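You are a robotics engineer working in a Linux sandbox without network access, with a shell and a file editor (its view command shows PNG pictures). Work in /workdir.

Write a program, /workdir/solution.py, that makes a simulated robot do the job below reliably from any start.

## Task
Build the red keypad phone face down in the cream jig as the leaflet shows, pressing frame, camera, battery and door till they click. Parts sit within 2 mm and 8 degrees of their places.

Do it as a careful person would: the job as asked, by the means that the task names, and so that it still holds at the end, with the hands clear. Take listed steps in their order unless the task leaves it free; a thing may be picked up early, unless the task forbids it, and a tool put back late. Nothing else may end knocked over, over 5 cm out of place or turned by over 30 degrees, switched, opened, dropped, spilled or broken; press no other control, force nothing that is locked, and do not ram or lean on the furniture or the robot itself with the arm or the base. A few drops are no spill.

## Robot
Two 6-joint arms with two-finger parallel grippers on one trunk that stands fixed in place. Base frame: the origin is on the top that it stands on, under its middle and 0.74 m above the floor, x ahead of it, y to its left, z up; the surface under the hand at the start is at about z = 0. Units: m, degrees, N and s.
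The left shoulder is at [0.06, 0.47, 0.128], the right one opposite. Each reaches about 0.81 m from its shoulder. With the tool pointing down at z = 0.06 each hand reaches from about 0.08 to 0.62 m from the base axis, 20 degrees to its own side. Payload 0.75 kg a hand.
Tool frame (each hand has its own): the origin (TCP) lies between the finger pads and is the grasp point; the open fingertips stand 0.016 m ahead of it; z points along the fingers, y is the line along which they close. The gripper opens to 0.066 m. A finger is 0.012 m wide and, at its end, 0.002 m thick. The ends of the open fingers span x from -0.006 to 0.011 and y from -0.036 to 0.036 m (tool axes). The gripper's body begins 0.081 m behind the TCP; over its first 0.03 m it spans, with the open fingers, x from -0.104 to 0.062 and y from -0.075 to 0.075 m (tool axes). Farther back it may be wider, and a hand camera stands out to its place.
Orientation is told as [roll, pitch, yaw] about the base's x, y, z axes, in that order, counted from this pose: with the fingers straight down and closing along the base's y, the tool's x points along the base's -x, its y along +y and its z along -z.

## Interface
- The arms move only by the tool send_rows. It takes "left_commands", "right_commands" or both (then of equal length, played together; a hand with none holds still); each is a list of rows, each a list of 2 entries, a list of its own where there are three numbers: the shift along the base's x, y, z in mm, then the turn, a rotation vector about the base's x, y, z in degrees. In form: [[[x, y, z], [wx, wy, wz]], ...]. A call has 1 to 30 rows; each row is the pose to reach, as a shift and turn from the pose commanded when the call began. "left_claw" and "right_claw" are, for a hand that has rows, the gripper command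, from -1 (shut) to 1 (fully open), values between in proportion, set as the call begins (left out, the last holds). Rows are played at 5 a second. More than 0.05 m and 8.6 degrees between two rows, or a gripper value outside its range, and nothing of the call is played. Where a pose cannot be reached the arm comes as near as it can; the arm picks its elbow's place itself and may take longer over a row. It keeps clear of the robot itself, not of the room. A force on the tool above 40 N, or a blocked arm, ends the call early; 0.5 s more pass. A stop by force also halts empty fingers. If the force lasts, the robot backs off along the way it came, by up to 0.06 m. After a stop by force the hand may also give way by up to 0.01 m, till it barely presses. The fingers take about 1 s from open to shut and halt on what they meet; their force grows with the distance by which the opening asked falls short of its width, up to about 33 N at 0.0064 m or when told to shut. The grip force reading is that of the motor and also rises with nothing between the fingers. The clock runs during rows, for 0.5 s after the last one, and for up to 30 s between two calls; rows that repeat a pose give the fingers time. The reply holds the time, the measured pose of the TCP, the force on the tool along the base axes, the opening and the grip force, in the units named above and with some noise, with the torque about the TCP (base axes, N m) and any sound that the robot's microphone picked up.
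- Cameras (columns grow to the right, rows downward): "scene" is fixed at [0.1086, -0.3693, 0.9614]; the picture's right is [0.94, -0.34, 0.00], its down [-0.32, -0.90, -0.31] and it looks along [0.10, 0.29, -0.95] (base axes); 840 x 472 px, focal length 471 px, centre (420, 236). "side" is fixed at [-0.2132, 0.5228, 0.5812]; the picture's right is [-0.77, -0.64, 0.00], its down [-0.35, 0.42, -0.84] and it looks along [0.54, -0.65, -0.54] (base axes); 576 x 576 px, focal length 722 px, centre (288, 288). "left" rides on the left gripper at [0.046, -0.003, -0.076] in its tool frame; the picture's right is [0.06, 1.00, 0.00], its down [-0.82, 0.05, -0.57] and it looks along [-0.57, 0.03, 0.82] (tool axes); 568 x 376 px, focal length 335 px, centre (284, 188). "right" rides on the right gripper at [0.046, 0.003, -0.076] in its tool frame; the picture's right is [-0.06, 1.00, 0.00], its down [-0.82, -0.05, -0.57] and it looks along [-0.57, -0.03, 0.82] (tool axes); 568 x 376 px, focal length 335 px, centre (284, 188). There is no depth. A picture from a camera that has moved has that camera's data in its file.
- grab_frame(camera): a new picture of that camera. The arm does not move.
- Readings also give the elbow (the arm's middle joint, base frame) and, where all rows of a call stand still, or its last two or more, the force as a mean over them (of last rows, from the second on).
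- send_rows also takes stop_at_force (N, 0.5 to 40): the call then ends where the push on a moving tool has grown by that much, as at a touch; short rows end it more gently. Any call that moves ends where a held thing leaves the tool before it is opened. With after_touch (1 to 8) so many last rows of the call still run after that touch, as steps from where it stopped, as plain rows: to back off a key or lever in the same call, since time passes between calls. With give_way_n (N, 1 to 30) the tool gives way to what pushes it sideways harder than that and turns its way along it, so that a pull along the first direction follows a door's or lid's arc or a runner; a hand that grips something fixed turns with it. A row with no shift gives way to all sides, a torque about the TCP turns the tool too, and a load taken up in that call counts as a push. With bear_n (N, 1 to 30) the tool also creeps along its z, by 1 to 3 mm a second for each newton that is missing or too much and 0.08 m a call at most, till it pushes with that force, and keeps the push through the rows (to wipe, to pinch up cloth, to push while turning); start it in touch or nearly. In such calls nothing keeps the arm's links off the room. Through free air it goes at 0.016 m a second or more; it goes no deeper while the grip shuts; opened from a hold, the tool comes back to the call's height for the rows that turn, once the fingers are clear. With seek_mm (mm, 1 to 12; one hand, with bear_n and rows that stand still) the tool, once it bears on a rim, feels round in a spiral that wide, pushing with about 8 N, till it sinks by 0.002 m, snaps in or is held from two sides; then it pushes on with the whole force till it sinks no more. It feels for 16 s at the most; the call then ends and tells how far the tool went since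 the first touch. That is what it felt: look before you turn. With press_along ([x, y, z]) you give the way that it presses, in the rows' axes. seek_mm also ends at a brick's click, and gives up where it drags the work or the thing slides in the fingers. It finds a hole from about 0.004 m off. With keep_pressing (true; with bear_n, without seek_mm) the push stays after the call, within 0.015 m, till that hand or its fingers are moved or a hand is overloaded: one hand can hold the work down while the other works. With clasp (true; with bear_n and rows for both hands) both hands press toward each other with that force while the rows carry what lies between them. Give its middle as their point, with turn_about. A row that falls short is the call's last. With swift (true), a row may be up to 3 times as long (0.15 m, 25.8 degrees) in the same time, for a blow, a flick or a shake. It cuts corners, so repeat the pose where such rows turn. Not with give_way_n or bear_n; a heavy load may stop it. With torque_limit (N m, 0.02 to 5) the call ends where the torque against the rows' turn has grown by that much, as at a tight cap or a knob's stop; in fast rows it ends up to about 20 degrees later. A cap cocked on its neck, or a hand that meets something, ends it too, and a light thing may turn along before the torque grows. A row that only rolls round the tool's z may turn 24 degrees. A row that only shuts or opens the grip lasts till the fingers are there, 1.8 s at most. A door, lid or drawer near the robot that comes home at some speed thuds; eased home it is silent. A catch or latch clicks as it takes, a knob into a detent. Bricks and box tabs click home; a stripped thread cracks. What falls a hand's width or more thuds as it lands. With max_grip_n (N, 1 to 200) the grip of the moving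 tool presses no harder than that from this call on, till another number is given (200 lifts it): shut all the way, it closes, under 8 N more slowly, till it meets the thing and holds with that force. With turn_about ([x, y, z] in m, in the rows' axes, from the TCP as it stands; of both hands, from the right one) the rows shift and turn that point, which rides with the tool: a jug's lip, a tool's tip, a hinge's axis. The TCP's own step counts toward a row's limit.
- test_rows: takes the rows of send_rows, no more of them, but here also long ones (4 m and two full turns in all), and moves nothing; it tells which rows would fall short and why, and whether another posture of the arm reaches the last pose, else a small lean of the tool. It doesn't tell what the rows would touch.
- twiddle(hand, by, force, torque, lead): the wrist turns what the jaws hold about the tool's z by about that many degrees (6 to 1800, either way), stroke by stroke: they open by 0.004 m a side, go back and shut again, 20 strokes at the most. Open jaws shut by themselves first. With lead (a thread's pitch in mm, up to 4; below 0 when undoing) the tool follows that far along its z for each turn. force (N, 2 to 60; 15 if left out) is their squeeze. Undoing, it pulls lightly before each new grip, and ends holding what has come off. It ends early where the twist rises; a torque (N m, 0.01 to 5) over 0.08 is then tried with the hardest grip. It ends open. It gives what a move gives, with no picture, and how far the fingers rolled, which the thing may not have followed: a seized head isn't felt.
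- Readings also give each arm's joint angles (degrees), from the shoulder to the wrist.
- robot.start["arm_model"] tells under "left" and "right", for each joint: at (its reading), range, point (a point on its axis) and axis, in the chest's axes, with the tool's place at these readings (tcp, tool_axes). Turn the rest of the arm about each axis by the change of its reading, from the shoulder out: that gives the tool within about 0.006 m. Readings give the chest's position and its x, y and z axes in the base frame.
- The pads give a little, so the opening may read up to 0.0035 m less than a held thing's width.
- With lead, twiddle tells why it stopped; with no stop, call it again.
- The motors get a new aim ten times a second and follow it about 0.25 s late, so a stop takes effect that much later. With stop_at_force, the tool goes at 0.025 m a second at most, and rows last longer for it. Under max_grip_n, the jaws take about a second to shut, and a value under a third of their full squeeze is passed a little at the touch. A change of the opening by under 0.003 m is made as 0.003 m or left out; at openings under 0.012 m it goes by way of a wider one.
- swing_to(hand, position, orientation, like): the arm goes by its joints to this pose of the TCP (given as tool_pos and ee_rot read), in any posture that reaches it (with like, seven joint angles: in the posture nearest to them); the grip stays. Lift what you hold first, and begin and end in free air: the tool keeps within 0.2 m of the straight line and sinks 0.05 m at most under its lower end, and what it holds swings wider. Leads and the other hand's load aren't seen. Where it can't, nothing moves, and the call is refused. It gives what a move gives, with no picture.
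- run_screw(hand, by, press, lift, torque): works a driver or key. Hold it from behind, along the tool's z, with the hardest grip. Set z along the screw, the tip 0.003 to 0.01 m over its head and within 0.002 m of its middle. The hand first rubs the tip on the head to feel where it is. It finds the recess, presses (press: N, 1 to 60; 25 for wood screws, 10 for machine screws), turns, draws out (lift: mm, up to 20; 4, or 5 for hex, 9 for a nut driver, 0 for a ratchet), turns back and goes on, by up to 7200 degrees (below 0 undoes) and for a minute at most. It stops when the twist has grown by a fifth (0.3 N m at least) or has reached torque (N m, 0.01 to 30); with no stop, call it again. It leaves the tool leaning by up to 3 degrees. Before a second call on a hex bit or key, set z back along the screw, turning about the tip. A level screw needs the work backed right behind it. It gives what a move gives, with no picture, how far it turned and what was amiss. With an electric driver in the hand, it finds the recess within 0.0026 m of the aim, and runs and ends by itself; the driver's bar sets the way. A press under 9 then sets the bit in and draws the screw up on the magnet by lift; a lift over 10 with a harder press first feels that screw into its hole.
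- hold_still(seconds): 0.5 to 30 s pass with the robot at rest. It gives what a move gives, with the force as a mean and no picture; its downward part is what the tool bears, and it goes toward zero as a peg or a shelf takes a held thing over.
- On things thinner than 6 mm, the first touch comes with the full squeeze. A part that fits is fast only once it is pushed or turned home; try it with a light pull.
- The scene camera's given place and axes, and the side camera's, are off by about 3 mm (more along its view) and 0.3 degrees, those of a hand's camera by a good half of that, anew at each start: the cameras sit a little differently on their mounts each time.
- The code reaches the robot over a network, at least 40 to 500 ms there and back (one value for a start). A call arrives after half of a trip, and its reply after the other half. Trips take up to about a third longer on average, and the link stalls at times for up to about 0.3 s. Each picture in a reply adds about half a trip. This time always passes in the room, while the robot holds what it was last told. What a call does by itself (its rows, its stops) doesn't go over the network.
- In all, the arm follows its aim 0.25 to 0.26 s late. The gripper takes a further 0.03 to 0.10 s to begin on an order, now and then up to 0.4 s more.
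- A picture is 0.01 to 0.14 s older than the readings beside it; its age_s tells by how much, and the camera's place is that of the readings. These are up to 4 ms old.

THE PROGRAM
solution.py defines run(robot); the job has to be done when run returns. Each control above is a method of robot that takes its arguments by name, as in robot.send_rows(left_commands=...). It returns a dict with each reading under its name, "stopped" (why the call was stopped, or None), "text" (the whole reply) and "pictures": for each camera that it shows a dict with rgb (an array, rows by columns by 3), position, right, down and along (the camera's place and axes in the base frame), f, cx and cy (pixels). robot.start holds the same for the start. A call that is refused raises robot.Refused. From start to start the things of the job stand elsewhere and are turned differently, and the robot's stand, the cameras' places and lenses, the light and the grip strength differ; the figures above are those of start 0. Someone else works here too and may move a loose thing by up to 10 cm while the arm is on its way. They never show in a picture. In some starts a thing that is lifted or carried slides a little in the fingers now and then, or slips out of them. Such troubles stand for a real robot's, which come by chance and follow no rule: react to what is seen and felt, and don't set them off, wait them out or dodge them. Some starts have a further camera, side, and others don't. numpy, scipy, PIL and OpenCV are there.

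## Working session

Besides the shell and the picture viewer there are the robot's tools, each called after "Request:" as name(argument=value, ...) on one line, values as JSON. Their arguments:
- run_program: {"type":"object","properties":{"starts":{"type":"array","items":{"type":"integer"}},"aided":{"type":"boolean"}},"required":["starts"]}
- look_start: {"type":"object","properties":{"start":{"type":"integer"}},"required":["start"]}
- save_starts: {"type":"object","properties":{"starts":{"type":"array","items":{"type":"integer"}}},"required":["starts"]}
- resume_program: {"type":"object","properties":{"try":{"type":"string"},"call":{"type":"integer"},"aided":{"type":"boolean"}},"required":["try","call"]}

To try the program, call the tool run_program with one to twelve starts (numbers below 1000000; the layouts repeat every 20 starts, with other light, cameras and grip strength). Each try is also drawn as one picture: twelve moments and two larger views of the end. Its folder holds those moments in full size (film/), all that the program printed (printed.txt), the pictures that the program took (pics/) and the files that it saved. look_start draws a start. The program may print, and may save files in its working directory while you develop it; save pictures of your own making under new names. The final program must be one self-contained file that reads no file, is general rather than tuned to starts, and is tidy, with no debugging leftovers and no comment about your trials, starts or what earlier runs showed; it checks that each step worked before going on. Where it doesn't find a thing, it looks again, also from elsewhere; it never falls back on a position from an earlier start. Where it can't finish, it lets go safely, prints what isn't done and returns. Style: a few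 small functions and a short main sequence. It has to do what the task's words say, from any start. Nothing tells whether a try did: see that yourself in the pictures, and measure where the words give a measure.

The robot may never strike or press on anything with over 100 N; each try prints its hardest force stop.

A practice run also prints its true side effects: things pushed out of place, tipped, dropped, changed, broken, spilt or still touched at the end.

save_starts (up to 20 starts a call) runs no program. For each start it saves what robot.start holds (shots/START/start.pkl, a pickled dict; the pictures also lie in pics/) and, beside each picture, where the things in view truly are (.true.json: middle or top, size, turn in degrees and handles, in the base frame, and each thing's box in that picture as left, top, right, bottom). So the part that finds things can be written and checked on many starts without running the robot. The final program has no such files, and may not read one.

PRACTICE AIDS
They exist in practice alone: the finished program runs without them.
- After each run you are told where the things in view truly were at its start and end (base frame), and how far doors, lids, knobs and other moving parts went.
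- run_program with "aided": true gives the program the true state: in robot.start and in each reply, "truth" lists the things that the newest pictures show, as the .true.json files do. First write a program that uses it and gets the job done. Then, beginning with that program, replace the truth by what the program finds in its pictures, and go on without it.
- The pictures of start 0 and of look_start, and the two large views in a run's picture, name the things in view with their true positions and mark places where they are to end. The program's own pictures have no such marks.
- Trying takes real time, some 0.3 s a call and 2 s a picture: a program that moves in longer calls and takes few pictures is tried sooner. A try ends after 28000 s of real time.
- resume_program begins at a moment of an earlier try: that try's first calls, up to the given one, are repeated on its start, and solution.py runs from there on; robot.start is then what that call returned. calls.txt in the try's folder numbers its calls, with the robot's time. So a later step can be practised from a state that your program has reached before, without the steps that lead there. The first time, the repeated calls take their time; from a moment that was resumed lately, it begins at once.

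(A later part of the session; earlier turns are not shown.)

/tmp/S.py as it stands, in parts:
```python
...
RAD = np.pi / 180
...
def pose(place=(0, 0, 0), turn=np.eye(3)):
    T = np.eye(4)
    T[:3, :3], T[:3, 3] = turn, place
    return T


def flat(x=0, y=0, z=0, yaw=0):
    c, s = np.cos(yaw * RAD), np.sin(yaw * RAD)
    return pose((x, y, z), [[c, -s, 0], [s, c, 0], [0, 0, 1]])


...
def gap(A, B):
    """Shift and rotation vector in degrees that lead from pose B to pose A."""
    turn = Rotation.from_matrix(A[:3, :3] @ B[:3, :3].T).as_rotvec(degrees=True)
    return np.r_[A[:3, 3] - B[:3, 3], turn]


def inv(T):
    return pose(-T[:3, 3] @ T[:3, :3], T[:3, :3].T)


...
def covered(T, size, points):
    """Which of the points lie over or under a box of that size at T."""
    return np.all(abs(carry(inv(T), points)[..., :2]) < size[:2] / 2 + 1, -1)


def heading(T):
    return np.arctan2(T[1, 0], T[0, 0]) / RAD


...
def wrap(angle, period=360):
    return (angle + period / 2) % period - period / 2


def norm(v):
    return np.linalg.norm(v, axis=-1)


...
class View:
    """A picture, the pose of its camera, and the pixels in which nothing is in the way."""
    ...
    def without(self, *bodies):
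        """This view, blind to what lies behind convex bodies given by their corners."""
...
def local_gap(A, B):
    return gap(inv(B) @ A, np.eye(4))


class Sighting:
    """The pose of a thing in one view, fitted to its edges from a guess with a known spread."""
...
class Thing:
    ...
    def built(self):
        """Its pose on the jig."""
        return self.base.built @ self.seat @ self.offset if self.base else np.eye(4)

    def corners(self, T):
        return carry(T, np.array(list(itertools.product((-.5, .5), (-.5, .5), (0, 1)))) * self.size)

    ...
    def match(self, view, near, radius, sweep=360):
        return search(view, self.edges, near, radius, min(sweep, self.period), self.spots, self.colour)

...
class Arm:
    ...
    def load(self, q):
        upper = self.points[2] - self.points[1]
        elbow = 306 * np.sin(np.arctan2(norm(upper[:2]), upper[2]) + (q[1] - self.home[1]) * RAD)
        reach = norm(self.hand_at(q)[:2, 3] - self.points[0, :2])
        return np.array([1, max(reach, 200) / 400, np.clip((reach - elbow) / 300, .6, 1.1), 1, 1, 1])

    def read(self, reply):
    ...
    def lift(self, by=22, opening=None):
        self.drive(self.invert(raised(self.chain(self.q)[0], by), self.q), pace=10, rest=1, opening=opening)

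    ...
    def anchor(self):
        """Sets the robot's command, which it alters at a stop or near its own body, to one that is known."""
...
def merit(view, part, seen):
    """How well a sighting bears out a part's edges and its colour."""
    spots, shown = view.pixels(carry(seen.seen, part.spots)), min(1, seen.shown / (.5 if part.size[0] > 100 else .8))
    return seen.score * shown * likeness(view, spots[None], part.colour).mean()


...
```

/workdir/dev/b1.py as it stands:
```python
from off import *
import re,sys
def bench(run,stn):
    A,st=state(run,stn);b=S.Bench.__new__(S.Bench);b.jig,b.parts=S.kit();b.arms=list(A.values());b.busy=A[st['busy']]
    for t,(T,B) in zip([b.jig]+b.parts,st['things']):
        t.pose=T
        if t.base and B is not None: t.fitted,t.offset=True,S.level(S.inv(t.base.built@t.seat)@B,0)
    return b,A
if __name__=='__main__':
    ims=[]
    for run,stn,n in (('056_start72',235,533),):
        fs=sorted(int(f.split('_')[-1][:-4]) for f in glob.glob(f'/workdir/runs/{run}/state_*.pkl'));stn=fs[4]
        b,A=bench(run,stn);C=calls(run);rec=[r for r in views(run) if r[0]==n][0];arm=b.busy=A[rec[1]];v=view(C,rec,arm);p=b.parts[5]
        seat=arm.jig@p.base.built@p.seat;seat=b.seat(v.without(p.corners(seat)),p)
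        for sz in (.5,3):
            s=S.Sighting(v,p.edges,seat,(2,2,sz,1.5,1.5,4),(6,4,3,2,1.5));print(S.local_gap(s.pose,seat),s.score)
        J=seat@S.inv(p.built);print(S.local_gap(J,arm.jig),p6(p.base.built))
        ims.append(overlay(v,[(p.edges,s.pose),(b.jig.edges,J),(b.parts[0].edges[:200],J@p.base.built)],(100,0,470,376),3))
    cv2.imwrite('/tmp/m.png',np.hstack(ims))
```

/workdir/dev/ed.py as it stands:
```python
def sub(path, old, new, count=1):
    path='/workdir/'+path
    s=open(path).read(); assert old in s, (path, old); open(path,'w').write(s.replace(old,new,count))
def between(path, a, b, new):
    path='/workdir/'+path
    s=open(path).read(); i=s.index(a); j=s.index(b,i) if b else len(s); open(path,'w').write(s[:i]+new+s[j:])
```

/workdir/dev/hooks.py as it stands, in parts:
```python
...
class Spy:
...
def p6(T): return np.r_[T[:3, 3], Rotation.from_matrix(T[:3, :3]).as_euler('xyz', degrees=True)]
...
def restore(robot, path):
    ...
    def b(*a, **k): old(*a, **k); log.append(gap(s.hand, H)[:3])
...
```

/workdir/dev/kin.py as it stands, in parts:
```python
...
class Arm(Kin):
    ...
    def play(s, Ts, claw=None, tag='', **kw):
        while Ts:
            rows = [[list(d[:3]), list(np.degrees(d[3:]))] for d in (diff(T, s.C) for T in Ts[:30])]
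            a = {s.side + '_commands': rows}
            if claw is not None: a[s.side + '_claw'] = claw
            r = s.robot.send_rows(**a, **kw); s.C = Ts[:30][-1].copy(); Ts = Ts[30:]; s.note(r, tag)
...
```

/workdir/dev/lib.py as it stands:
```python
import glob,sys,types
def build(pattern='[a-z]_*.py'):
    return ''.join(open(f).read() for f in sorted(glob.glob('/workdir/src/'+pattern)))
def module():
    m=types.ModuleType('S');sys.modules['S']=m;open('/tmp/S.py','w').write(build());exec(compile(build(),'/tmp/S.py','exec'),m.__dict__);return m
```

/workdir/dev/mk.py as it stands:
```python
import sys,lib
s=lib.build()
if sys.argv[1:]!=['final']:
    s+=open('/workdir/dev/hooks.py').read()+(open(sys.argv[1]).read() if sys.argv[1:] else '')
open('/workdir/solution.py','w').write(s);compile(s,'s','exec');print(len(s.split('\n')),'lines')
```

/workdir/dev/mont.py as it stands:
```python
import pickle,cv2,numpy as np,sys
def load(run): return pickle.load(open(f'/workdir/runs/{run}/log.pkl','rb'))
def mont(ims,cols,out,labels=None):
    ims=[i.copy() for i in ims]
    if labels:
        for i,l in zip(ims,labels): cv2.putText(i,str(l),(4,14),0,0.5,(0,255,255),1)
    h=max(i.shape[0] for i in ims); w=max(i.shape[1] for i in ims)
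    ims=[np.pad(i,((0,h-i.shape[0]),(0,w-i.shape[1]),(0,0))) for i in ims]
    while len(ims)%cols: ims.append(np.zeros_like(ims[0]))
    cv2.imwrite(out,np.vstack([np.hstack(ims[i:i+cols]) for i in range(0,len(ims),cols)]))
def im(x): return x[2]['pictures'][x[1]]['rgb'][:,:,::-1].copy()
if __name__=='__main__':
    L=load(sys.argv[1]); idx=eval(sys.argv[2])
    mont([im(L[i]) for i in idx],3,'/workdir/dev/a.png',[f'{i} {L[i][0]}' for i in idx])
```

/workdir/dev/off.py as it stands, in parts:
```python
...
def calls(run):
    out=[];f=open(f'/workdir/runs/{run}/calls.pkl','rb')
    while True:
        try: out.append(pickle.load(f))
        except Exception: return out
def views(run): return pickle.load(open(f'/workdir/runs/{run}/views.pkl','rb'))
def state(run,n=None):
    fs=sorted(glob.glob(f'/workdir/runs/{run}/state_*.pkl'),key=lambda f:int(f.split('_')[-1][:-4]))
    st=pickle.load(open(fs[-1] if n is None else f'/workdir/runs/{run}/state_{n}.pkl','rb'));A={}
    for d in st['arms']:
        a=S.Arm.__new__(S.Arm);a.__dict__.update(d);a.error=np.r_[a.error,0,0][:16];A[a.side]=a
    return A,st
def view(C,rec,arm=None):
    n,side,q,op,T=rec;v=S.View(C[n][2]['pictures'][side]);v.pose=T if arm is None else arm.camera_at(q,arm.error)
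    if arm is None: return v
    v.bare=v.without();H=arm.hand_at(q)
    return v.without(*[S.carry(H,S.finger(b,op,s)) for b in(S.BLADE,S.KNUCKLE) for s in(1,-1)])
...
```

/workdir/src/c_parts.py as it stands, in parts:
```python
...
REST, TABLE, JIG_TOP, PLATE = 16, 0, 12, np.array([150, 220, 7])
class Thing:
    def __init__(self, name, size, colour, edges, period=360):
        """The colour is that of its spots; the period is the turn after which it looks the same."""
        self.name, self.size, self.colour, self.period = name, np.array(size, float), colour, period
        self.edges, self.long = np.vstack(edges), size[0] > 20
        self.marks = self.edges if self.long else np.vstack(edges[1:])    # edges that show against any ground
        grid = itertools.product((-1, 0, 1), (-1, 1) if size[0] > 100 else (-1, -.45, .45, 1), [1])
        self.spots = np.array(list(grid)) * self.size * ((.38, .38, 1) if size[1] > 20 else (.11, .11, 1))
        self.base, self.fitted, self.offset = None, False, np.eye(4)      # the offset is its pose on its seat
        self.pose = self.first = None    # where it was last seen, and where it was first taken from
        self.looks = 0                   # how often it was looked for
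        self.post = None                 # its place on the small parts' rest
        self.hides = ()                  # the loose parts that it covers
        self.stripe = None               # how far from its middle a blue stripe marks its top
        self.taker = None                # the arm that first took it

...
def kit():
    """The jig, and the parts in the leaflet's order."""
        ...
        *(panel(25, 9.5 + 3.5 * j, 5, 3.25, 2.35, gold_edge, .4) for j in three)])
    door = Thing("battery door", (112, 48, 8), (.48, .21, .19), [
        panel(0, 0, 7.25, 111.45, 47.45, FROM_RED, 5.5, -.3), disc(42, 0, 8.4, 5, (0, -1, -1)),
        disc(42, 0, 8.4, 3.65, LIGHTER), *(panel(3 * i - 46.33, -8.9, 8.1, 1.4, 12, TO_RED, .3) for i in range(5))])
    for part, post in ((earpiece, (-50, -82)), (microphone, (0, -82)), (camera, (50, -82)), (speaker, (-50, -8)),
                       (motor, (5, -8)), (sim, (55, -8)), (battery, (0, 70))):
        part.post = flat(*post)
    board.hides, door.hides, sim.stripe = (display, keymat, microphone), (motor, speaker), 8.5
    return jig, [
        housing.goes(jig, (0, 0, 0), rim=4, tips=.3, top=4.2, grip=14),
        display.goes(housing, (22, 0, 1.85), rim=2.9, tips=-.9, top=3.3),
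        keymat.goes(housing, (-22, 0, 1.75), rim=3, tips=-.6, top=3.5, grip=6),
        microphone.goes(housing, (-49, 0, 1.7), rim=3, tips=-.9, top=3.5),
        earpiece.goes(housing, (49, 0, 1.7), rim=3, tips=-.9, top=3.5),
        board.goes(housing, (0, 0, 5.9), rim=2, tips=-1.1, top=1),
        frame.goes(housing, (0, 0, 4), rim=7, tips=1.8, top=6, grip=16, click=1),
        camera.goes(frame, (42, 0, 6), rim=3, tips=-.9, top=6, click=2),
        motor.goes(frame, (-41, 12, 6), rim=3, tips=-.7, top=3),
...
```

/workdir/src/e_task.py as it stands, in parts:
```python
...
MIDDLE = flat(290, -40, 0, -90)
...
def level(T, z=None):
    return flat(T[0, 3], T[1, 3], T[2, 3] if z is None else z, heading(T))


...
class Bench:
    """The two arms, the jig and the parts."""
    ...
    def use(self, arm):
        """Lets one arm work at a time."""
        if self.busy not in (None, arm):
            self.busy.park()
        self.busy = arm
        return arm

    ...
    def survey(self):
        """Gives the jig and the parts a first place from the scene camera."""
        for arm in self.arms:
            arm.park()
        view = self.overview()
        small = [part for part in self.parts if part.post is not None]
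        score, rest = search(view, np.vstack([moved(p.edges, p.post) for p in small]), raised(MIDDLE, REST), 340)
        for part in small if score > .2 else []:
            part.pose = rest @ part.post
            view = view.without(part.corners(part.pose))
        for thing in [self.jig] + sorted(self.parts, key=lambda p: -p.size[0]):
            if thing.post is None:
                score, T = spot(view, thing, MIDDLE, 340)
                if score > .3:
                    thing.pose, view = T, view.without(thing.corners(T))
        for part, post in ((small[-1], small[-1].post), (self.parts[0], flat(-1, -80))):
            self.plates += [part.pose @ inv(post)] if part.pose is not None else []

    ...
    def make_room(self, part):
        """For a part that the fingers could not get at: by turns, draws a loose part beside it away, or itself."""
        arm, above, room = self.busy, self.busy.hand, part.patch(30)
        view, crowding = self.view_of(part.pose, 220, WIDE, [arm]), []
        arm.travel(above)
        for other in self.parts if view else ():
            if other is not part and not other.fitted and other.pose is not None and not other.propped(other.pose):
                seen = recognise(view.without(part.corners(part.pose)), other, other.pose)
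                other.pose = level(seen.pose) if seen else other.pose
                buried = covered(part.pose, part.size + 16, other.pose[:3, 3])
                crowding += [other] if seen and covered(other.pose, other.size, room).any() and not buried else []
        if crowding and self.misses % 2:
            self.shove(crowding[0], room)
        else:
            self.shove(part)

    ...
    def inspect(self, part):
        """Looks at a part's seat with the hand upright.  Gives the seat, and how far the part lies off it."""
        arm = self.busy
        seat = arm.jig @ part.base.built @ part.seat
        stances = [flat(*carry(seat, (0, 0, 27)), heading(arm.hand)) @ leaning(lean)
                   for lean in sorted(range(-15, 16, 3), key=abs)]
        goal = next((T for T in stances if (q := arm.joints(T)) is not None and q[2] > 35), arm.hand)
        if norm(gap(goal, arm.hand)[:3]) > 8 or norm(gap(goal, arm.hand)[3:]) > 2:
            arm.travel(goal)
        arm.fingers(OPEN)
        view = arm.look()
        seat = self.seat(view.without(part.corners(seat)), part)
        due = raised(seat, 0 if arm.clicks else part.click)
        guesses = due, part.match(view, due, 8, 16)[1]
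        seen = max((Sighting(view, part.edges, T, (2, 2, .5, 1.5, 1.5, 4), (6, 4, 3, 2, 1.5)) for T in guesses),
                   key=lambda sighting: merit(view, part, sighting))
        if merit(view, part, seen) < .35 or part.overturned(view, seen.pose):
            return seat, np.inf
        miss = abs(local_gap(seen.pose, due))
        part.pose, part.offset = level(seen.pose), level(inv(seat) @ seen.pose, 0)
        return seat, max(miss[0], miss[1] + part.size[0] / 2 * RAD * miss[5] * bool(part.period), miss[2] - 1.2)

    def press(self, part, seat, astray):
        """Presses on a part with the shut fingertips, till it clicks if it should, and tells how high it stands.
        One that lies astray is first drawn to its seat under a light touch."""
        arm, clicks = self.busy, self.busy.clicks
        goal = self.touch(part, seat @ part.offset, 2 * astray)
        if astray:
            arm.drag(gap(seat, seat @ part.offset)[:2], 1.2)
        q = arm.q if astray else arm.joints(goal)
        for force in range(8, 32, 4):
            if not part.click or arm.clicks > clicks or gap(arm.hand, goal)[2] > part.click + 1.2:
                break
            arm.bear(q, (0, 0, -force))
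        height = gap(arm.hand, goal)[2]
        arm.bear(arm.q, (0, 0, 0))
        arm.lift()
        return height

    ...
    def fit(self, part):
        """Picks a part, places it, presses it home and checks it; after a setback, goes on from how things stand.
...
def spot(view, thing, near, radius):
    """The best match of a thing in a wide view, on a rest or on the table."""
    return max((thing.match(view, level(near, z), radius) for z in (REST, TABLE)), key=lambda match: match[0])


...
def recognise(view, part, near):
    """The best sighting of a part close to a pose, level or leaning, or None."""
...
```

View /tmp/m.png

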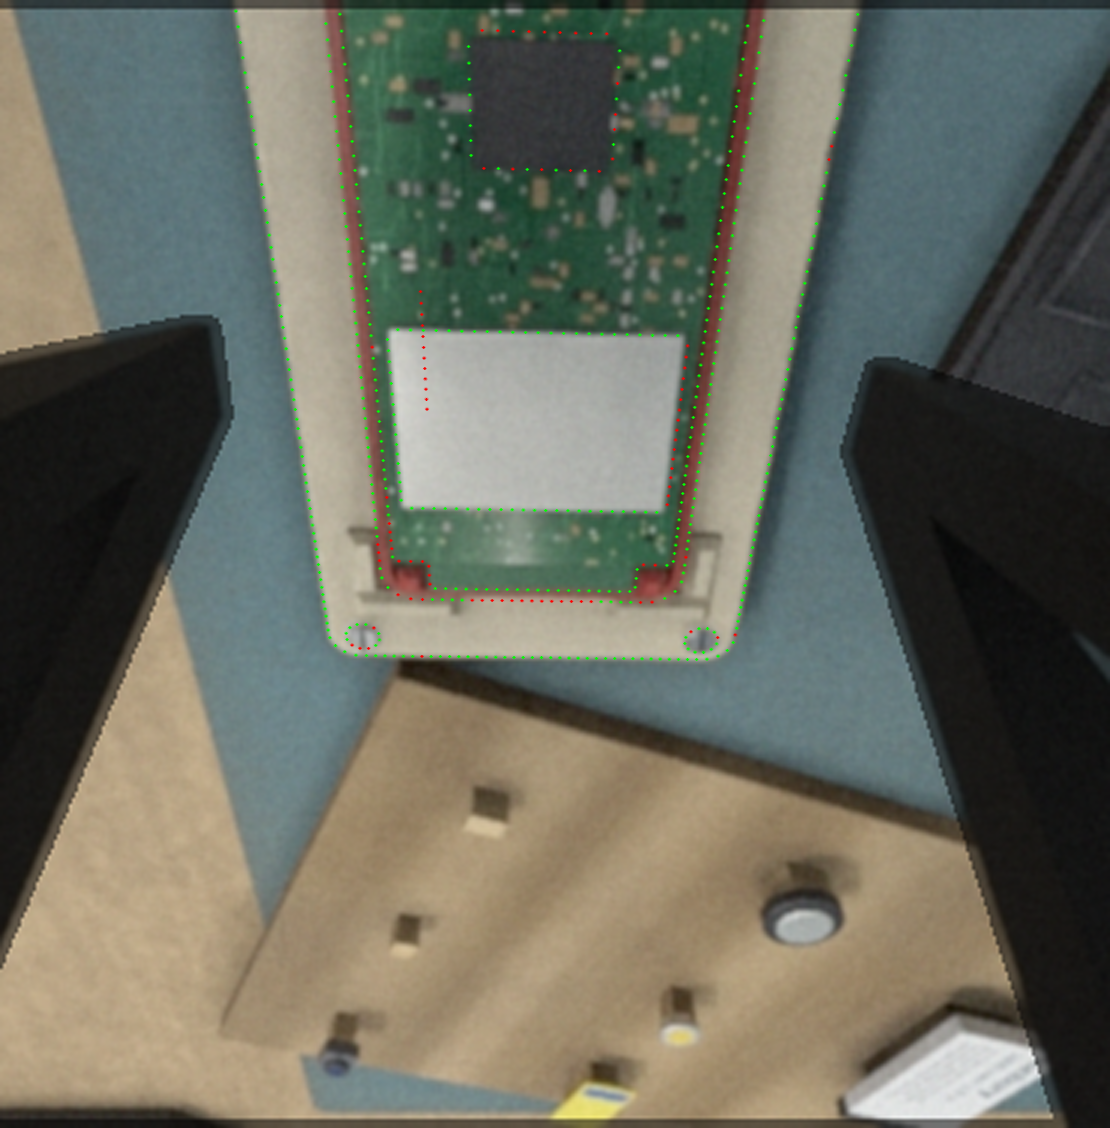

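```bash
cd /workdir/dev; cat > b2.py <<'E'
from b1 import *
import os,collections
from multiprocessing import Pool
def work(run):
    out=[];C=calls(run);V={r[0]:r for r in views(run)};pend=[];last=None;k=0;H=None
    for l in open(f'/workdir/runs/{run}/printed.txt'):
        m=re.match(r' inspect #(\d+) miss (\S+) \S+ \S+ \[(.*?)\] true \[(.*?)\]',l)
        if m and m[2]!='inf' and float(m[2])<4: pend.append((int(m[1]),np.array(m[4].split(),float)))
        if l.startswith('RECHECK'): pend=[]
        if l.startswith('FIT'):
            stn=int(l.split()[1][1:]);b,A=bench(run,stn);p=b.parts[k];p.fitted=False;p.offset=np.eye(4)
            if H is None: H=np.round(pend[-1][1][:2]/10)*10
            for n,t in pend[-1:] if p.click else pend:
                if t[5]>2: continue
                rec=V[n];arm=b.busy=A[rec[1]];v=view(C,rec,arm)
                seat=arm.jig@p.base.built@p.seat;seat=b.seat(v.without(p.corners(seat)),p)
                s=max((S.Sighting(v,p.edges,T,(2,2,.5,1.5,1.5,4),(6,4,3,2,1.5)) for T in (seat,p.match(v,seat,8,16)[1])),key=lambda s:S.merit(v,p,s))
                g=S.local_gap(s.pose,seat);ray=(S.inv(seat)@s.pose)[:3,3]-(S.inv(seat)@v.pose)[:3,3]
                g2=g[:3]-np.clip(g[2],-1.5,1.5)*ray/ray[2]
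                off=(S.inv(arm.jig)@seat)[:3,3]
                true=np.array([-(t[1]-H[1])-off[0],t[0]-H[0]-off[1]])
                out.append((p.name,[*g[:3],g[4],*g2[:2],*true,np.sign(ray[0])]))
            pend=[];k+=1
    return out
if __name__=='__main__':
    runs=[os.path.basename(r) for p in sys.argv[1:] for r in sorted(glob.glob(f'/workdir/runs/{p}*'))]
    D=collections.defaultdict(list)
    for o in Pool(4).map(work,runs):
        for k,v in o: D[k].append(v)
    for k,v in D.items():
        v=np.array(v);e1=(v[:,0]-v[:,6]);e2=(v[:,4]-v[:,6]);s=v[:,8]
        print('%-16s n%3d z %.2f+-%.2f pitch %.2f | est %.2f+-%.2f err*s %.2f+-%.2f | ray est %.2f+-%.2f err*s %.2f+-%.2f | s %.2f'%(k,len(v),v[:,2].mean(),v[:,2].std(),(v[:,3]*s).mean(),v[:,0].mean(),v[:,0].std(),(e1*s).mean(),(e1*s).std(),v[:,4].mean(),v[:,4].std(),(e2*s).mean(),(e2*s).std(),s.mean()))
E
nproc; time python b2.py 047 056
```

```text
2
front housing    n 48 z -0.10+-0.15 pitch -0.05 | est 0.01+-0.24 err*s 0.05+-0.27 | ray est -0.02+-0.24 err*s 0.02+-0.26 | s 0.50
display          n 48 z -0.02+-0.18 pitch 1.18 | est -0.05+-0.27 err*s 0.45+-0.38 | ray est -0.05+-0.26 err*s 0.44+-0.38 | s 0.33
keymat           n 48 z 0.16+-0.17 pitch -0.43 | est 0.11+-0.21 err*s 0.31+-0.33 | ray est 0.17+-0.21 err*s 0.37+-0.33 | s 0.83
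microphone       n 43 z -0.06+-0.05 pitch 0.22 | est 0.22+-0.23 err*s 0.14+-0.33 | ray est 0.24+-0.24 err*s 0.12+-0.33 | s -1.00
earpiece         n 48 z -0.01+-0.08 pitch -0.06 | est 0.22+-0.24 err*s 0.16+-0.30 | ray est 0.22+-0.26 err*s 0.16+-0.29 | s -1.00
circuit board    n 78 z 1.44+-0.20 pitch 1.20 | est -0.91+-0.72 err*s -0.76+-0.37 | ray est -0.46+-0.54 err*s -0.23+-0.36 | s 0.85
middle frame     n 22 z 0.18+-0.10 pitch 0.33 | est -0.02+-0.41 err*s -0.30+-0.35 | ray est -0.04+-0.37 err*s -0.24+-0.35 | s -0.45
camera           n 21 z 0.14+-0.04 pitch 0.18 | est 0.04+-0.13 err*s -0.48+-0.24 | ray est -0.01+-0.12 err*s -0.43+-0.24 | s -1.00
vibration motor  n 42 z 0.09+-0.05 pitch -0.32 | est 0.13+-0.27 err*s 0.04+-0.40 | ray est 0.10+-0.27 err*s 0.07+-0.39 | s -1.00
loudspeaker      n 42 z 0.12+-0.17 pitch -0.26 | est 0.34+-0.27 err*s -0.18+-0.36 | ray est 0.30+-0.27 err*s -0.14+-0.34 | s -1.00
SIM card         n 42 z -0.15+-0.14 pitch 0.97 | est -0.14+-0.29 err*s 0.08+-0.34 | ray est -0.08+-0.30 err*s 0.03+-0.34 | s -1.00
battery          n 21 z 0.09+-0.13 pitch 0.22 | est -0.35+-0.07 err*s -0.34+-0.17 | ray est -0.38+-0.08 err*s -0.31+-0.20 | s -1.00
battery door     n 21 z -0.25+-0.14 pitch 0.22 | est -0.49+-0.25 err*s 0.09+-0.29 | ray est -0.49+-0.18 err*s 0.01+-0.28 | s 0.14
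real	0m20.559s
user	0m38.312s
sys	0m1.352s
```

```bash
cd /workdir/dev; python - <<'E'
from off import *
C=calls('056_start83')
for i,(n,kw,r) in enumerate(C):
    if 348<i<358:
        rows=kw.get('right_commands')
        print(i,n,rows and len(rows),rows and np.round(rows[0],1).tolist(),rows and np.round(rows[-1],1).tolist(),r and r.get('right_tool_pos'),r and r.get('right_ee_rot'),r and r.get('right_joint angles'))
C=calls('056_start70')
for i,(n,kw,r) in enumerate(C):
    if 476<i<488:
        rows=kw.get('right_commands')
        print(i,n,rows and len(rows),rows and np.round(rows[-1],1).tolist(),r and r.get('right_tool_pos'),r and r.get('right_ee_rot'),r and r.get('right_joint angles'))
E
```

```text
349 grab_frame None None None None None None
350 send_rows 11 [[1.7, -15.3, 0.3], [-1.2, 0.2, 2.3]] [[-76.9, -298.7, -9.5], [-12.6, 19.8, 48.9]] [0.1831, -0.3711, 0.0683] [21.7, -1.2, 136.3] [40.2, -12.8, 0.0, 139.6, -1.2, 74.9, -95.9]
351 grab_frame None None None None None None
352 send_rows 30 [[-0.7, 0.4, -0.2], [-1.0, -1.1, -2.8]] [[-44.3, 17.8, -18.4], [13.0, 32.6, 142.4]] [0.1809, -0.3709, 0.0683] [21.1, 3.9, 125.8] [41.5, -13.4, 0.0, 140.1, -1.7, 74.6, -82.9]
353 send_rows 1 [[0.2, 0.5, -0.1], [-3.0, 10.2, 32.9]] [[0.2, 0.5, -0.1], [-3.0, 10.2, 32.9]] None None None
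354 send_rows 15 [[0.4, 1.0, 0.9], [0.1, -0.8, -2.9]] [[12.4, 29.9, 27.3], [3.6, -30.0, -87.6]] [0.1928, -0.3418, 0.0961] [-5.7, -3.0, 36.5] [50.8, -29.3, 0.0, 143.8, -7.0, 64.2, 17.4]
355 swing_to None None None [0.1928, -0.3419, 0.096] [-5.7, -3.1, 36.5] [50.8, -29.3, 0.0, 143.8, -7.0, 64.2, 17.4]
356 send_rows 17 [[-0.3, -0.9, -0.8], [-0.8, 0.7, 2.8]] [[-15.8, -28.3, -29.6], [-1.2, 31.1, 101.6]] [0.1753, -0.3702, 0.0682] [22.4, -1.6, 138.8] [42.3, -13.3, 0.0, 140.3, -1.1, 75.4, -96.5]
357 grab_frame None None None None None None
477 send_rows 9 [[28.8, -30.4, 4.5], [-0.7, -0.6, 47.7]] [0.3047, -0.0773, 0.0531] [-1.2, -0.4, 6.4] [58.5, 26.8, 0.0, 85.9, -1.1, 67.9, 52.5]
478 swing_to None None [0.3051, -0.0771, 0.0531] [-1.1, -0.6, 6.5] [58.5, 26.8, 0.0, 86.0, -1.2, 67.8, 52.5]
479 grab_frame None None None None None
480 grab_frame None None None None None
481 send_rows 1 [[0.0, 0.0, 0.0], [0.0, 0.0, 0.0]] [0.3038, -0.078, 0.0538] [-1.3, -0.3, 6.5] [58.5, 26.7, 0.0, 86.0, -1.0, 68.1, 52.3]
482 send_rows 12 [[-3.0, 4.6, -39.7], [-0.3, 0.4, -2.0]] [0.303, -0.0753, 0.027] [-0.9, -0.4, 4.5] [58.8, 29.0, 0.0, 87.8, -0.9, 63.8, 54.6]
483 send_rows 6 [[-0.0, -0.0, -0.0], [0.0, -0.0, -0.0]] [0.3029, -0.0754, 0.027] [-0.8, -0.4, 4.3] [58.7, 28.9, 0.0, 87.9, -0.9, 63.6, 54.8]
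484 send_rows 6 [[-0.0, -0.0, -0.0], [0.0, -0.0, -0.0]] [0.3029, -0.0756, 0.027] [-0.7, -0.5, 4.3] [58.7, 28.8, 0.0, 88.1, -0.9, 63.4, 54.8]
485 send_rows 9 [[0.7, 2.0, 58.9], [1.6, -0.8, 0.3]] [0.303, -0.0749, 0.068] [-0.8, -0.5, 4.4] [58.8, 25.8, 0.0, 84.6, -0.9, 70.0, 54.6]
486 swing_to None None [0.303, -0.0748, 0.0682] [-0.8, -0.5, 4.4] [58.8, 25.8, 0.0, 84.6, -0.9, 70.0, 54.6]
487 send_rows 11 [[-29.6, -34.6, -16.1], [5.3, -14.1, 57.7]] [0.2758, -0.1074, 0.0589] [-1.5, -14.3, 62.9] [59.6, 11.4, 0.0, 110.4, -1.0, 43.9, -2.5]
```

```bash
cd /workdir/dev; python - <<'E'
from ed import *
sub('src/c_parts.py','''        self.post = None                 # its place on the small parts' rest
''','''        self.lies = REST                 # the height at which it is laid out
        self.post = None                 # its place on the small parts' rest
''')
sub('src/c_parts.py','''    return jig, [
''','''    jig.lies, frame.lies, door.lies = JIG_TOP, TABLE, TABLE
    return jig, [
''')
sub('src/e_task.py','score, T = spot(view, thing, MIDDLE, 340)','score, T = thing.match(view, level(MIDDLE, thing.lies), 340)')
between('src/e_task.py','''        for other in self.parts if view else ():''','''        if crowding and self.misses % 2''','''        for other in self.parts if view else ():
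            if other is not part and not other.fitted and other.lies == TABLE:
                beside = view.without(part.corners(part.pose))
                seen = recognise(beside, other, other.match(beside, level(part.pose, TABLE), 110)[1])
                other.pose = level(seen.pose) if seen else other.pose
                if seen and covered(other.pose, other.size, room).any():
                    crowding += [] if covered(part.pose, part.size + 16, other.pose[:3, 3]) else [other]
''')
between('src/e_task.py','''        miss = abs(local_gap(seen.pose, due))''','''    def press(self''','''        ray = gap(seen.pose, view.pose)[:3]    # the picture tells least along this
        found = flat(*np.clip(gap(due, seen.pose)[2], -1.5, 1.5) * ray / ray[2]) @ seen.pose
        miss = abs(local_gap(found, due))
        part.pose, part.offset = level(found), level(inv(seat) @ found, 0)
        return seat, max(miss[0], miss[1] + part.size[0] / 2 * RAD * miss[5] * bool(part.period), miss[2])

''')
E
cat > b3.py <<'E'
from b1 import *
import os,time
from multiprocessing import Pool
def work(run):
    C=calls(run)[:40];pic=[r['pictures']['scene'] for n,kw,r in C if n=='grab_frame' and kw['camera']=='scene'][0]
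    T={}
    for n,kw,r in C[:8]:
        for t in (r or {}).get('truth') or []: T[t['name']]=t
    b=S.Bench.__new__(S.Bench);b.jig,b.parts=S.kit();b.arms=[];b.plates=[];b.overview=lambda:S.View(pic);b.survey()
    NM={'display':'display module','keymat':'rubber keymat','circuit board':'keypad circuit board','camera':'camera module','SIM card':'sim card','battery':'keypad battery'}
    o=[]
    for p in b.parts:
        t=T.get(NM.get(p.name,p.name))
        if p.pose is None: o.append(p.name+' None')
        elif t:
            d=np.linalg.norm(p.pose[:2,3]-np.array(t['centre'][:2])*1000);y=S.wrap(S.heading(p.pose)-t['yaw'])
            if d>13 or abs(y)>6: o.append('%s %.0f %.0f'%(p.name,d,y))
    return run,p6(b.jig.pose)[[0,1,2,5]].round(0).tolist() if b.jig.pose is not None else None,o
if __name__=='__main__':
    runs=[os.path.basename(r) for p in sys.argv[1:] for r in sorted(glob.glob(f'/workdir/runs/{p}*'))]
    for o in Pool(2).imap(work,runs): print(*o)
    for run,n,k,P in (('056_start68',295,5,S.flat(317,-51,5.5,-84)),('056_start72',303,5,S.flat(299.2,-9.5,9.4,-99.4)),('056_start72',345,5,S.flat(280.6,-5.5,8.9,-98.4))):
        A,st=state(run);C=calls(run);rec=[r for r in views(run) if r[0] in (n,n-1)][0];v=view(C,rec,A[rec[1]]);j,parts=S.kit();v=v.without(parts[k].corners(P))
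        for o in parts[6],parts[12]:
            t=time.time();m=o.match(v,S.level(P,0),110);s=S.recognise(v,o,m[1]);print(run,o.name,'%.2f'%m[0],p6(m[1]),s and p6(s.pose),s and S.merit(v,o,s),time.time()-t)
E
python b3.py 047 056
```

```text
047_start47 [257.0, 7.0, 12.0, -90.0] []
047_start48 [260.0, -91.0, 12.0, -90.0] []
047_start49 [269.0, 9.0, 12.0, -90.0] []
047_start50 [258.0, 2.0, 12.0, -89.0] []
047_start52 [212.0, -93.0, 12.0, -89.0] []
047_start54 [256.0, 12.0, 12.0, -91.0] []
047_start55 [260.0, 9.0, 12.0, -90.0] ['middle frame 1 180']
047_start56 [262.0, -38.0, 12.0, -90.0] []
047_start57 [260.0, 18.0, 12.0, -90.0] []
047_start58 [259.0, -83.0, 12.0, -90.0] []
047_start62 [258.0, 6.0, 12.0, -90.0] ['middle frame 4 180']
047_start63 [260.0, -90.0, 12.0, -90.0] []
056_start60 [258.0, 13.0, 12.0, -90.0] []
056_start61 [262.0, 11.0, 12.0, -90.0] []
056_start64 [262.0, -96.0, 12.0, -91.0] []
056_start65 [262.0, 13.0, 12.0, -90.0] []
056_start66 [211.0, -38.0, 12.0, -90.0] []
056_start67 [267.0, 7.0, 12.0, -91.0] []
056_start68 [253.0, -94.0, 12.0, -90.0] []
056_start69 [259.0, 6.0, 12.0, -91.0] []
056_start70 [267.0, 13.0, 12.0, -90.0] []
056_start71 [256.0, -44.0, 12.0, -91.0] []
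056_start72 [210.0, -95.0, 12.0, -91.0] []
056_start83 [265.0, -94.0, 12.0, -91.0] []
056_start68 middle frame 0.50 [362.07 -77.94   0.     0.     0.    95.05] [363.1  -78.01  -0.57  -0.19  -0.54  95.57] 0.9344262295081968 0.5306425094604492
056_start68 battery door 0.25 [254.61 -95.71   0.     0.     0.    89.33] [253.2  -96.     6.47   0.08   0.48 -91.16] 0.6171428571428571 5.688422441482544
056_start72 middle frame 0.53 [307.92 -85.46   0.     0.     0.   -97.5 ] [308.45 -84.95  -0.16   0.14   0.78 -96.45] 0.9142857142857143 0.555553674697876
056_start72 battery door 0.54 [380.16 -89.21   0.     0.     0.   -87.97] [381.26 -89.9   -0.55  -0.25   0.07 -88.32] 0.7225806451612903 5.703235149383545
056_start72 middle frame 0.56 [306.23 -83.6    0.     0.     0.   -94.59] [306.89 -85.13  -1.74  -0.31   0.21 -95.68] 0.8787878787878788 0.5543930530548096
056_start72 battery door 0.50 [379.38 -88.85   0.     0.     0.   -86.97] [381.72 -89.85  -0.79  -0.47   0.04 -88.09] 0.7193548387096774 5.759183645248413
```

```bash
cd /workdir/dev; python - <<'E'
from ed import *
sub('src/e_task.py','beside = view.without(part.corners(part.pose))','beside = view.without(part.corners(part.pose), self.jig.corners(arm.jig))')
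E
cat > rs.py <<'E'
"""python rs.py RUN CALL PARTINDEX SIDE x y z yaw [nparts] -> builds a resume solution"""
import sys,glob,subprocess
run,call,k,side=sys.argv[1],int(sys.argv[2]),int(sys.argv[3]),sys.argv[4];P=[float(x) for x in sys.argv[5:9]];n=int(sys.argv[9]) if sys.argv[9:] else 1
fs=sorted(int(f.split('_')[-1][:-4]) for f in glob.glob(f'/workdir/runs/{run}/state_*.pkl'));st=max(f for f in fs if f<=call)
open('x14.py','w').write(f'''BASE = {call}
def main(robot):
    b = restore(robot, '/workdir/runs/{run}/state_{st}.pkl')
    for a in b.arms: a.read(robot.start); a.command = a.q + a.play.mean(0) * a.load(a.q)
    for p in b.parts[6], b.parts[12]:
        if not p.fitted: p.lies = TABLE; p.pose = level(p.pose, TABLE)
    arm = b.busy = b.arms[{int(side=='right')}]; arm.anchor(); arm.lift(15); arm.anchor()
    p = b.parts[{k}]; p.first = p.pose; p.taker = arm; p.pose = flat(*{P})
    FITS.extend(q for q in b.parts if q.fitted)
    for p in b.parts[{k}:{k+n}]: b.fit(p)
    b.use(None)
''')
subprocess.run(['python','mk.py','x14.py'])
E
python rs.py 056_start68 260 5 left 290 -50 16 -85 2
```

```text
1387 lines
```

Request:
resume_program(try="056_start68", call=260, aided=true)

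```text
start 68: the program ran to its end; ended at 1200 s after 324 calls; force stops 0; side effects: none; picture: runs/057_start68/film.png
truly, at the start (base frame, m): front housing middle [0.233, 0.127, 0.02], turned -91.0 degrees; rubber keymat middle [0.312, 0.163, 0.018], turned -91.0 degrees; display module middle [0.31, 0.087, 0.018], turned -91.0 degrees; keypad circuit board middle [0.391, 0.124, 0.017], turned -91.0 degrees; loudspeaker middle [0.235, -0.268, 0.018], turned -100.0 degrees; sim card middle [0.217, -0.372, 0.016], turned -100.0 degrees; middle frame middle [0.348, -0.065, 0.005], turned 99.0 degrees; keypad battery middle [0.303, -0.33, 0.019], turned -100.0 degrees; battery door middle [0.091, -0.108, 0.004], turned -65.0 degrees; housing parts rest middle [0.313, 0.126, 0.008], turned -91.0 degrees; small parts rest middle [0.234, -0.319, 0.008], turned -100.0 degrees; keypad phone leaflet middle [0.559, 0.013, 0.133], turned -91.0 degrees; torch module middle [0.29, 0.265, 0.014], turned -90.0 degrees; charge indicator middle [0.235, 0.265, 0.014], turned -90.0 degrees; port cover middle [0.395, 0.265, 0.02], turned -90.0 degrees; circuit parts rest middle [0.318, 0.325, 0.008], turned -90.0 degrees
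truly, at the end (base frame, m): front housing middle [0.26, -0.09, 0.016], turned -90.0 degrees; rubber keymat middle [0.259, -0.068, 0.015], turned -90.0 degrees; display module middle [0.26, -0.112, 0.015], turned -90.0 degrees; keypad circuit board middle [0.259, -0.091, 0.018], turned -90.0 degrees; loudspeaker middle [0.235, -0.268, 0.018], turned -100.0 degrees; vibration motor middle [0.226, -0.322, 0.018], turned -100.0 degrees; sim card middle [0.217, -0.372, 0.016], turned -100.0 degrees; middle frame middle [0.26, -0.09, 0.02], turned -90.0 degrees; keypad battery middle [0.303, -0.33, 0.019], turned -100.0 degrees; battery door middle [0.091, -0.108, 0.004], turned -65.0 degrees; spring plate middle [0.24, 0.36, 0.018], turned -90.0 degrees; copper contact plate middle [0.318, 0.36, 0.021], turned -90.0 degrees; small parts rest middle [0.234, -0.319, 0.008], turned -100.0 degrees; circuit parts rest middle [0.318, 0.325, 0.008], turned -90.0 degrees; charge indicator middle [0.235, 0.265, 0.014], turned -90.0 degrees; torch module middle [0.29, 0.265, 0.014], turned -90.0 degrees
```

```bash
cd /workdir; cut -c1-170 runs/057_start68/printed.txt | grep -v "^   settle\|^   tri" | head -70
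```

```text
   rec #265 circuit board 0.75 [296.62 -46.63  11.93 -14.65   3.29 -83.79]
   rec #268 circuit board 0.74 [296.54 -47.25  11.13 -14.86   3.13 -83.89]
 located #268 circuit board left [296.53 -47.11  11.31 -83.87] true [302. -42.   3.  22. -83.  15.]
Setback with the circuit board: the fingers do not get round it
   rec #277 circuit board 0.66 [295.94 -46.93  10.88 -14.43   2.89 -83.57]
   rec #280 circuit board 0.74 [296.41 -46.82  11.2  -14.96   3.2  -83.83]
 located #280 circuit board left [296.4  -46.88  11.12 -83.77] true [302. -42.   3.  22. -83.  15.]
   rec #283 middle frame 0.98 [344.69 -71.22  -0.07  -0.41  -0.25  99.21]
   rec #283 battery door None None
   drag [34.82 -3.53] 22 [ 37.69   3.16 -14.12]
 shoved #312 middle frame [382.23 -67.44 -13.3   99.21]
   rec #314 circuit board 0.80 [312.02 -46.91   6.41 -16.19   0.26 -84.22]
   rec #317 circuit board 0.82 [312.32 -47.59   5.45 -16.41  -0.59 -84.24]
 located #317 circuit board left [312.31 -47.46   5.83 -84.32] true [318. -42.   0.  15. -83.  16.]
Setback with the circuit board: the fingers missed it
   rec #336 circuit board 0.75 [311.84 -47.02   6.45 -16.56  -0.04 -84.28]
   rec #339 circuit board 0.80 [312.19 -47.04   6.36 -16.48   0.04 -84.3 ]
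 located #339 circuit board left [312.17 -47.04   6.36 -84.29] true [318. -42.   0.  15. -83.  16.]
   rec #342 middle frame 0.92 [384.48 -70.35  -0.98   0.14  -0.32  99.76]
   rec #342 battery door None None
   drag [ 19.45 -51.44] 40 [ 19.72 -53.6   -6.2 ]
 shoved #390 circuit board [332.37 -99.11   1.39 -84.29]
   rec #392 circuit board 0.94 [333.31 -99.81  -1.86   0.03   0.38 -88.41]
   rec #395 circuit board 0.71 [ 333.73 -101.21   -0.24    0.33    0.13  -88.39]
 located #395 circuit board left [ 333.72 -101.16   -0.33  -88.42] true [341. -95.   0.   3. -87.   0.]
 picked #405 width 42.0 force 8.7 hold [-0.14  0.   -2.31  0.   14.6   0.  ]
   ! #406 send_rows stopped in row 6 (left hand): the held thing left the tool; the commanded pose is now the measured one ['stopped in row 6 (left hand): the held thing 
Setback with the circuit board: stopped in row 6 (left hand): the held thing left the tool; the commanded pose is now the measured one
 inspect #412 miss 8.56 0.47 0.50 [-8.56 -0.2   0.08] true [308. -87.  -1.  25. -69.  14.]
   rec #414 circuit board None None
   rec #422 circuit board 0.73 [301.2  -92.8   10.15 -10.79   7.46 -70.41]
   rec #425 circuit board 0.76 [300.56 -92.61  10.66 -11.39   7.71 -70.38]
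 located #425 circuit board left [300.58 -92.61  10.66 -70.41] true [308. -87.  -1.  25. -69.  14.]
Setback with the circuit board: the fingers do not get round it
   rec #443 circuit board 0.82 [301.2  -91.22  10.68 -11.3    7.49 -69.17]
   rec #446 circuit board 0.87 [300.63 -90.67  10.64 -10.96   7.63 -69.16]
 located #446 circuit board right [300.68 -90.73  10.76 -69.16] true [308. -87.  -1.  24. -69.  14.]
   rec #449 middle frame 0.97 [383.42 -67.53   0.49   0.17  -0.01 101.32]
   rec #449 battery door None None
   drag [ 38.06 -52.69] 28 [ 41.38 -53.85  -8.98]
 shoved #486 circuit board [ 341.81 -144.4     2.92  -69.16]
   rec #488 circuit board 0.89 [ 333.99 -135.18    1.25   -0.17    0.2   -71.93]
   rec #491 circuit board 0.87 [ 334.54 -135.42    0.63    0.31   -0.02  -72.07]
 located #491 circuit board right [ 334.53 -135.42    0.66  -71.99] true [ 341. -132.    0.    3.  -72.    0.]
 picked #502 width 42.2 force 8.8 hold [  0.2    0.     0.17   0.     0.13 180.  ]
   aim #504 0.94 hold [  0.46  -0.    -0.37  -0.16   0.59 179.8 ] on seat [ 0.18 -2.13  7.11 -0.4   0.24 -0.1 ] base [ 0.32 -0.34 -0.01] true [258. -91.  25.  28. -90.   
   aim #511 0.83 hold [  0.    -0.23   0.54   0.09   0.74 179.8 ] on seat [ 0.57  0.19  1.43  0.07 -0.03 -0.07] base [ 0.32 -0.34 -0.01] true [260. -91.  18.  21. -90.   
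   aim #518 0.86 hold [  5.66  -0.06  -1.21   0.01   3.41 179.53] on seat [-5.61  0.06  0.73  0.08  2.76 -0.28] base [ 0.32 -0.37 -0.02] true [260. -85.  16.  24. -90.   
   aim #526 0.93 hold [  5.7   -0.04  -1.17   0.08   3.74 179.7 ] on seat [ 0.1  -0.21  2.32  0.2   0.23  0.13] base [ 0.32 -0.37 -0.02] true [259. -91.  20.  23. -90.   
 inspect #531 miss 0.45 0.72 0.72 [ 0.34 -0.11  0.38] true [259. -91.  17.  20. -90.   0.]
 press #538 height -0.73 F 3
 inspect #540 miss 0.70 0.78 0.78 [ 0.7  -0.12 -0.17] true [259. -91.  17.  20. -90.   0.]
FIT #540 t1111 circuit board
   rec #542 middle frame 1.00 [383.43 -67.79   0.45   0.05   0.06 101.3 ]
   rec #545 middle frame 0.94 [383.65 -67.31   1.38   0.38  -0.28 101.28]
 located #545 middle frame right [383.65 -67.39   1.18 101.31] true [390. -64.   0.   9. 101.   0.]
 picked #556 width 47.1 force 16.0 hold [  0.64   0.    -1.78   0.    -0.01 180.  ]
   aim #558 0.96 hold [  0.45  -0.    -2.17   0.01  -0.29 179.75] on seat [ 0.54 -2.47 15.14 -0.13 -0.34  0.11] base [ 0.32 -0.34 -0.02] true [257. -91.  30.  40. -90.   
   aim #564 0.97 hold [  0.46  -0.    -2.19  -0.01  -0.29 179.76] on seat [-0.25  0.07  6.91 -0.02 -0.09 -0.15] base [ 0.32 -0.34 -0.02] true [260. -90.  22.  31. -90.   
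 inspect #568 miss 0.15 0.97 0.97 [-0.   -0.03 -0.13] true [260. -90.  17.  26. -90.   0.]
   ! #578 send_rows None ['heard: snap']
 press #580 height -0.72 F 20
 inspect #582 miss 0.26 0.95 0.95 [-0.04 -0.09 -0.18] true [260. -90.  16.  25. -90.   0.]
FIT #582 t1194 middle frame
calls 584 sim 1199.7 real 759 cpu 98 fitted 7                                                                                                                             
```

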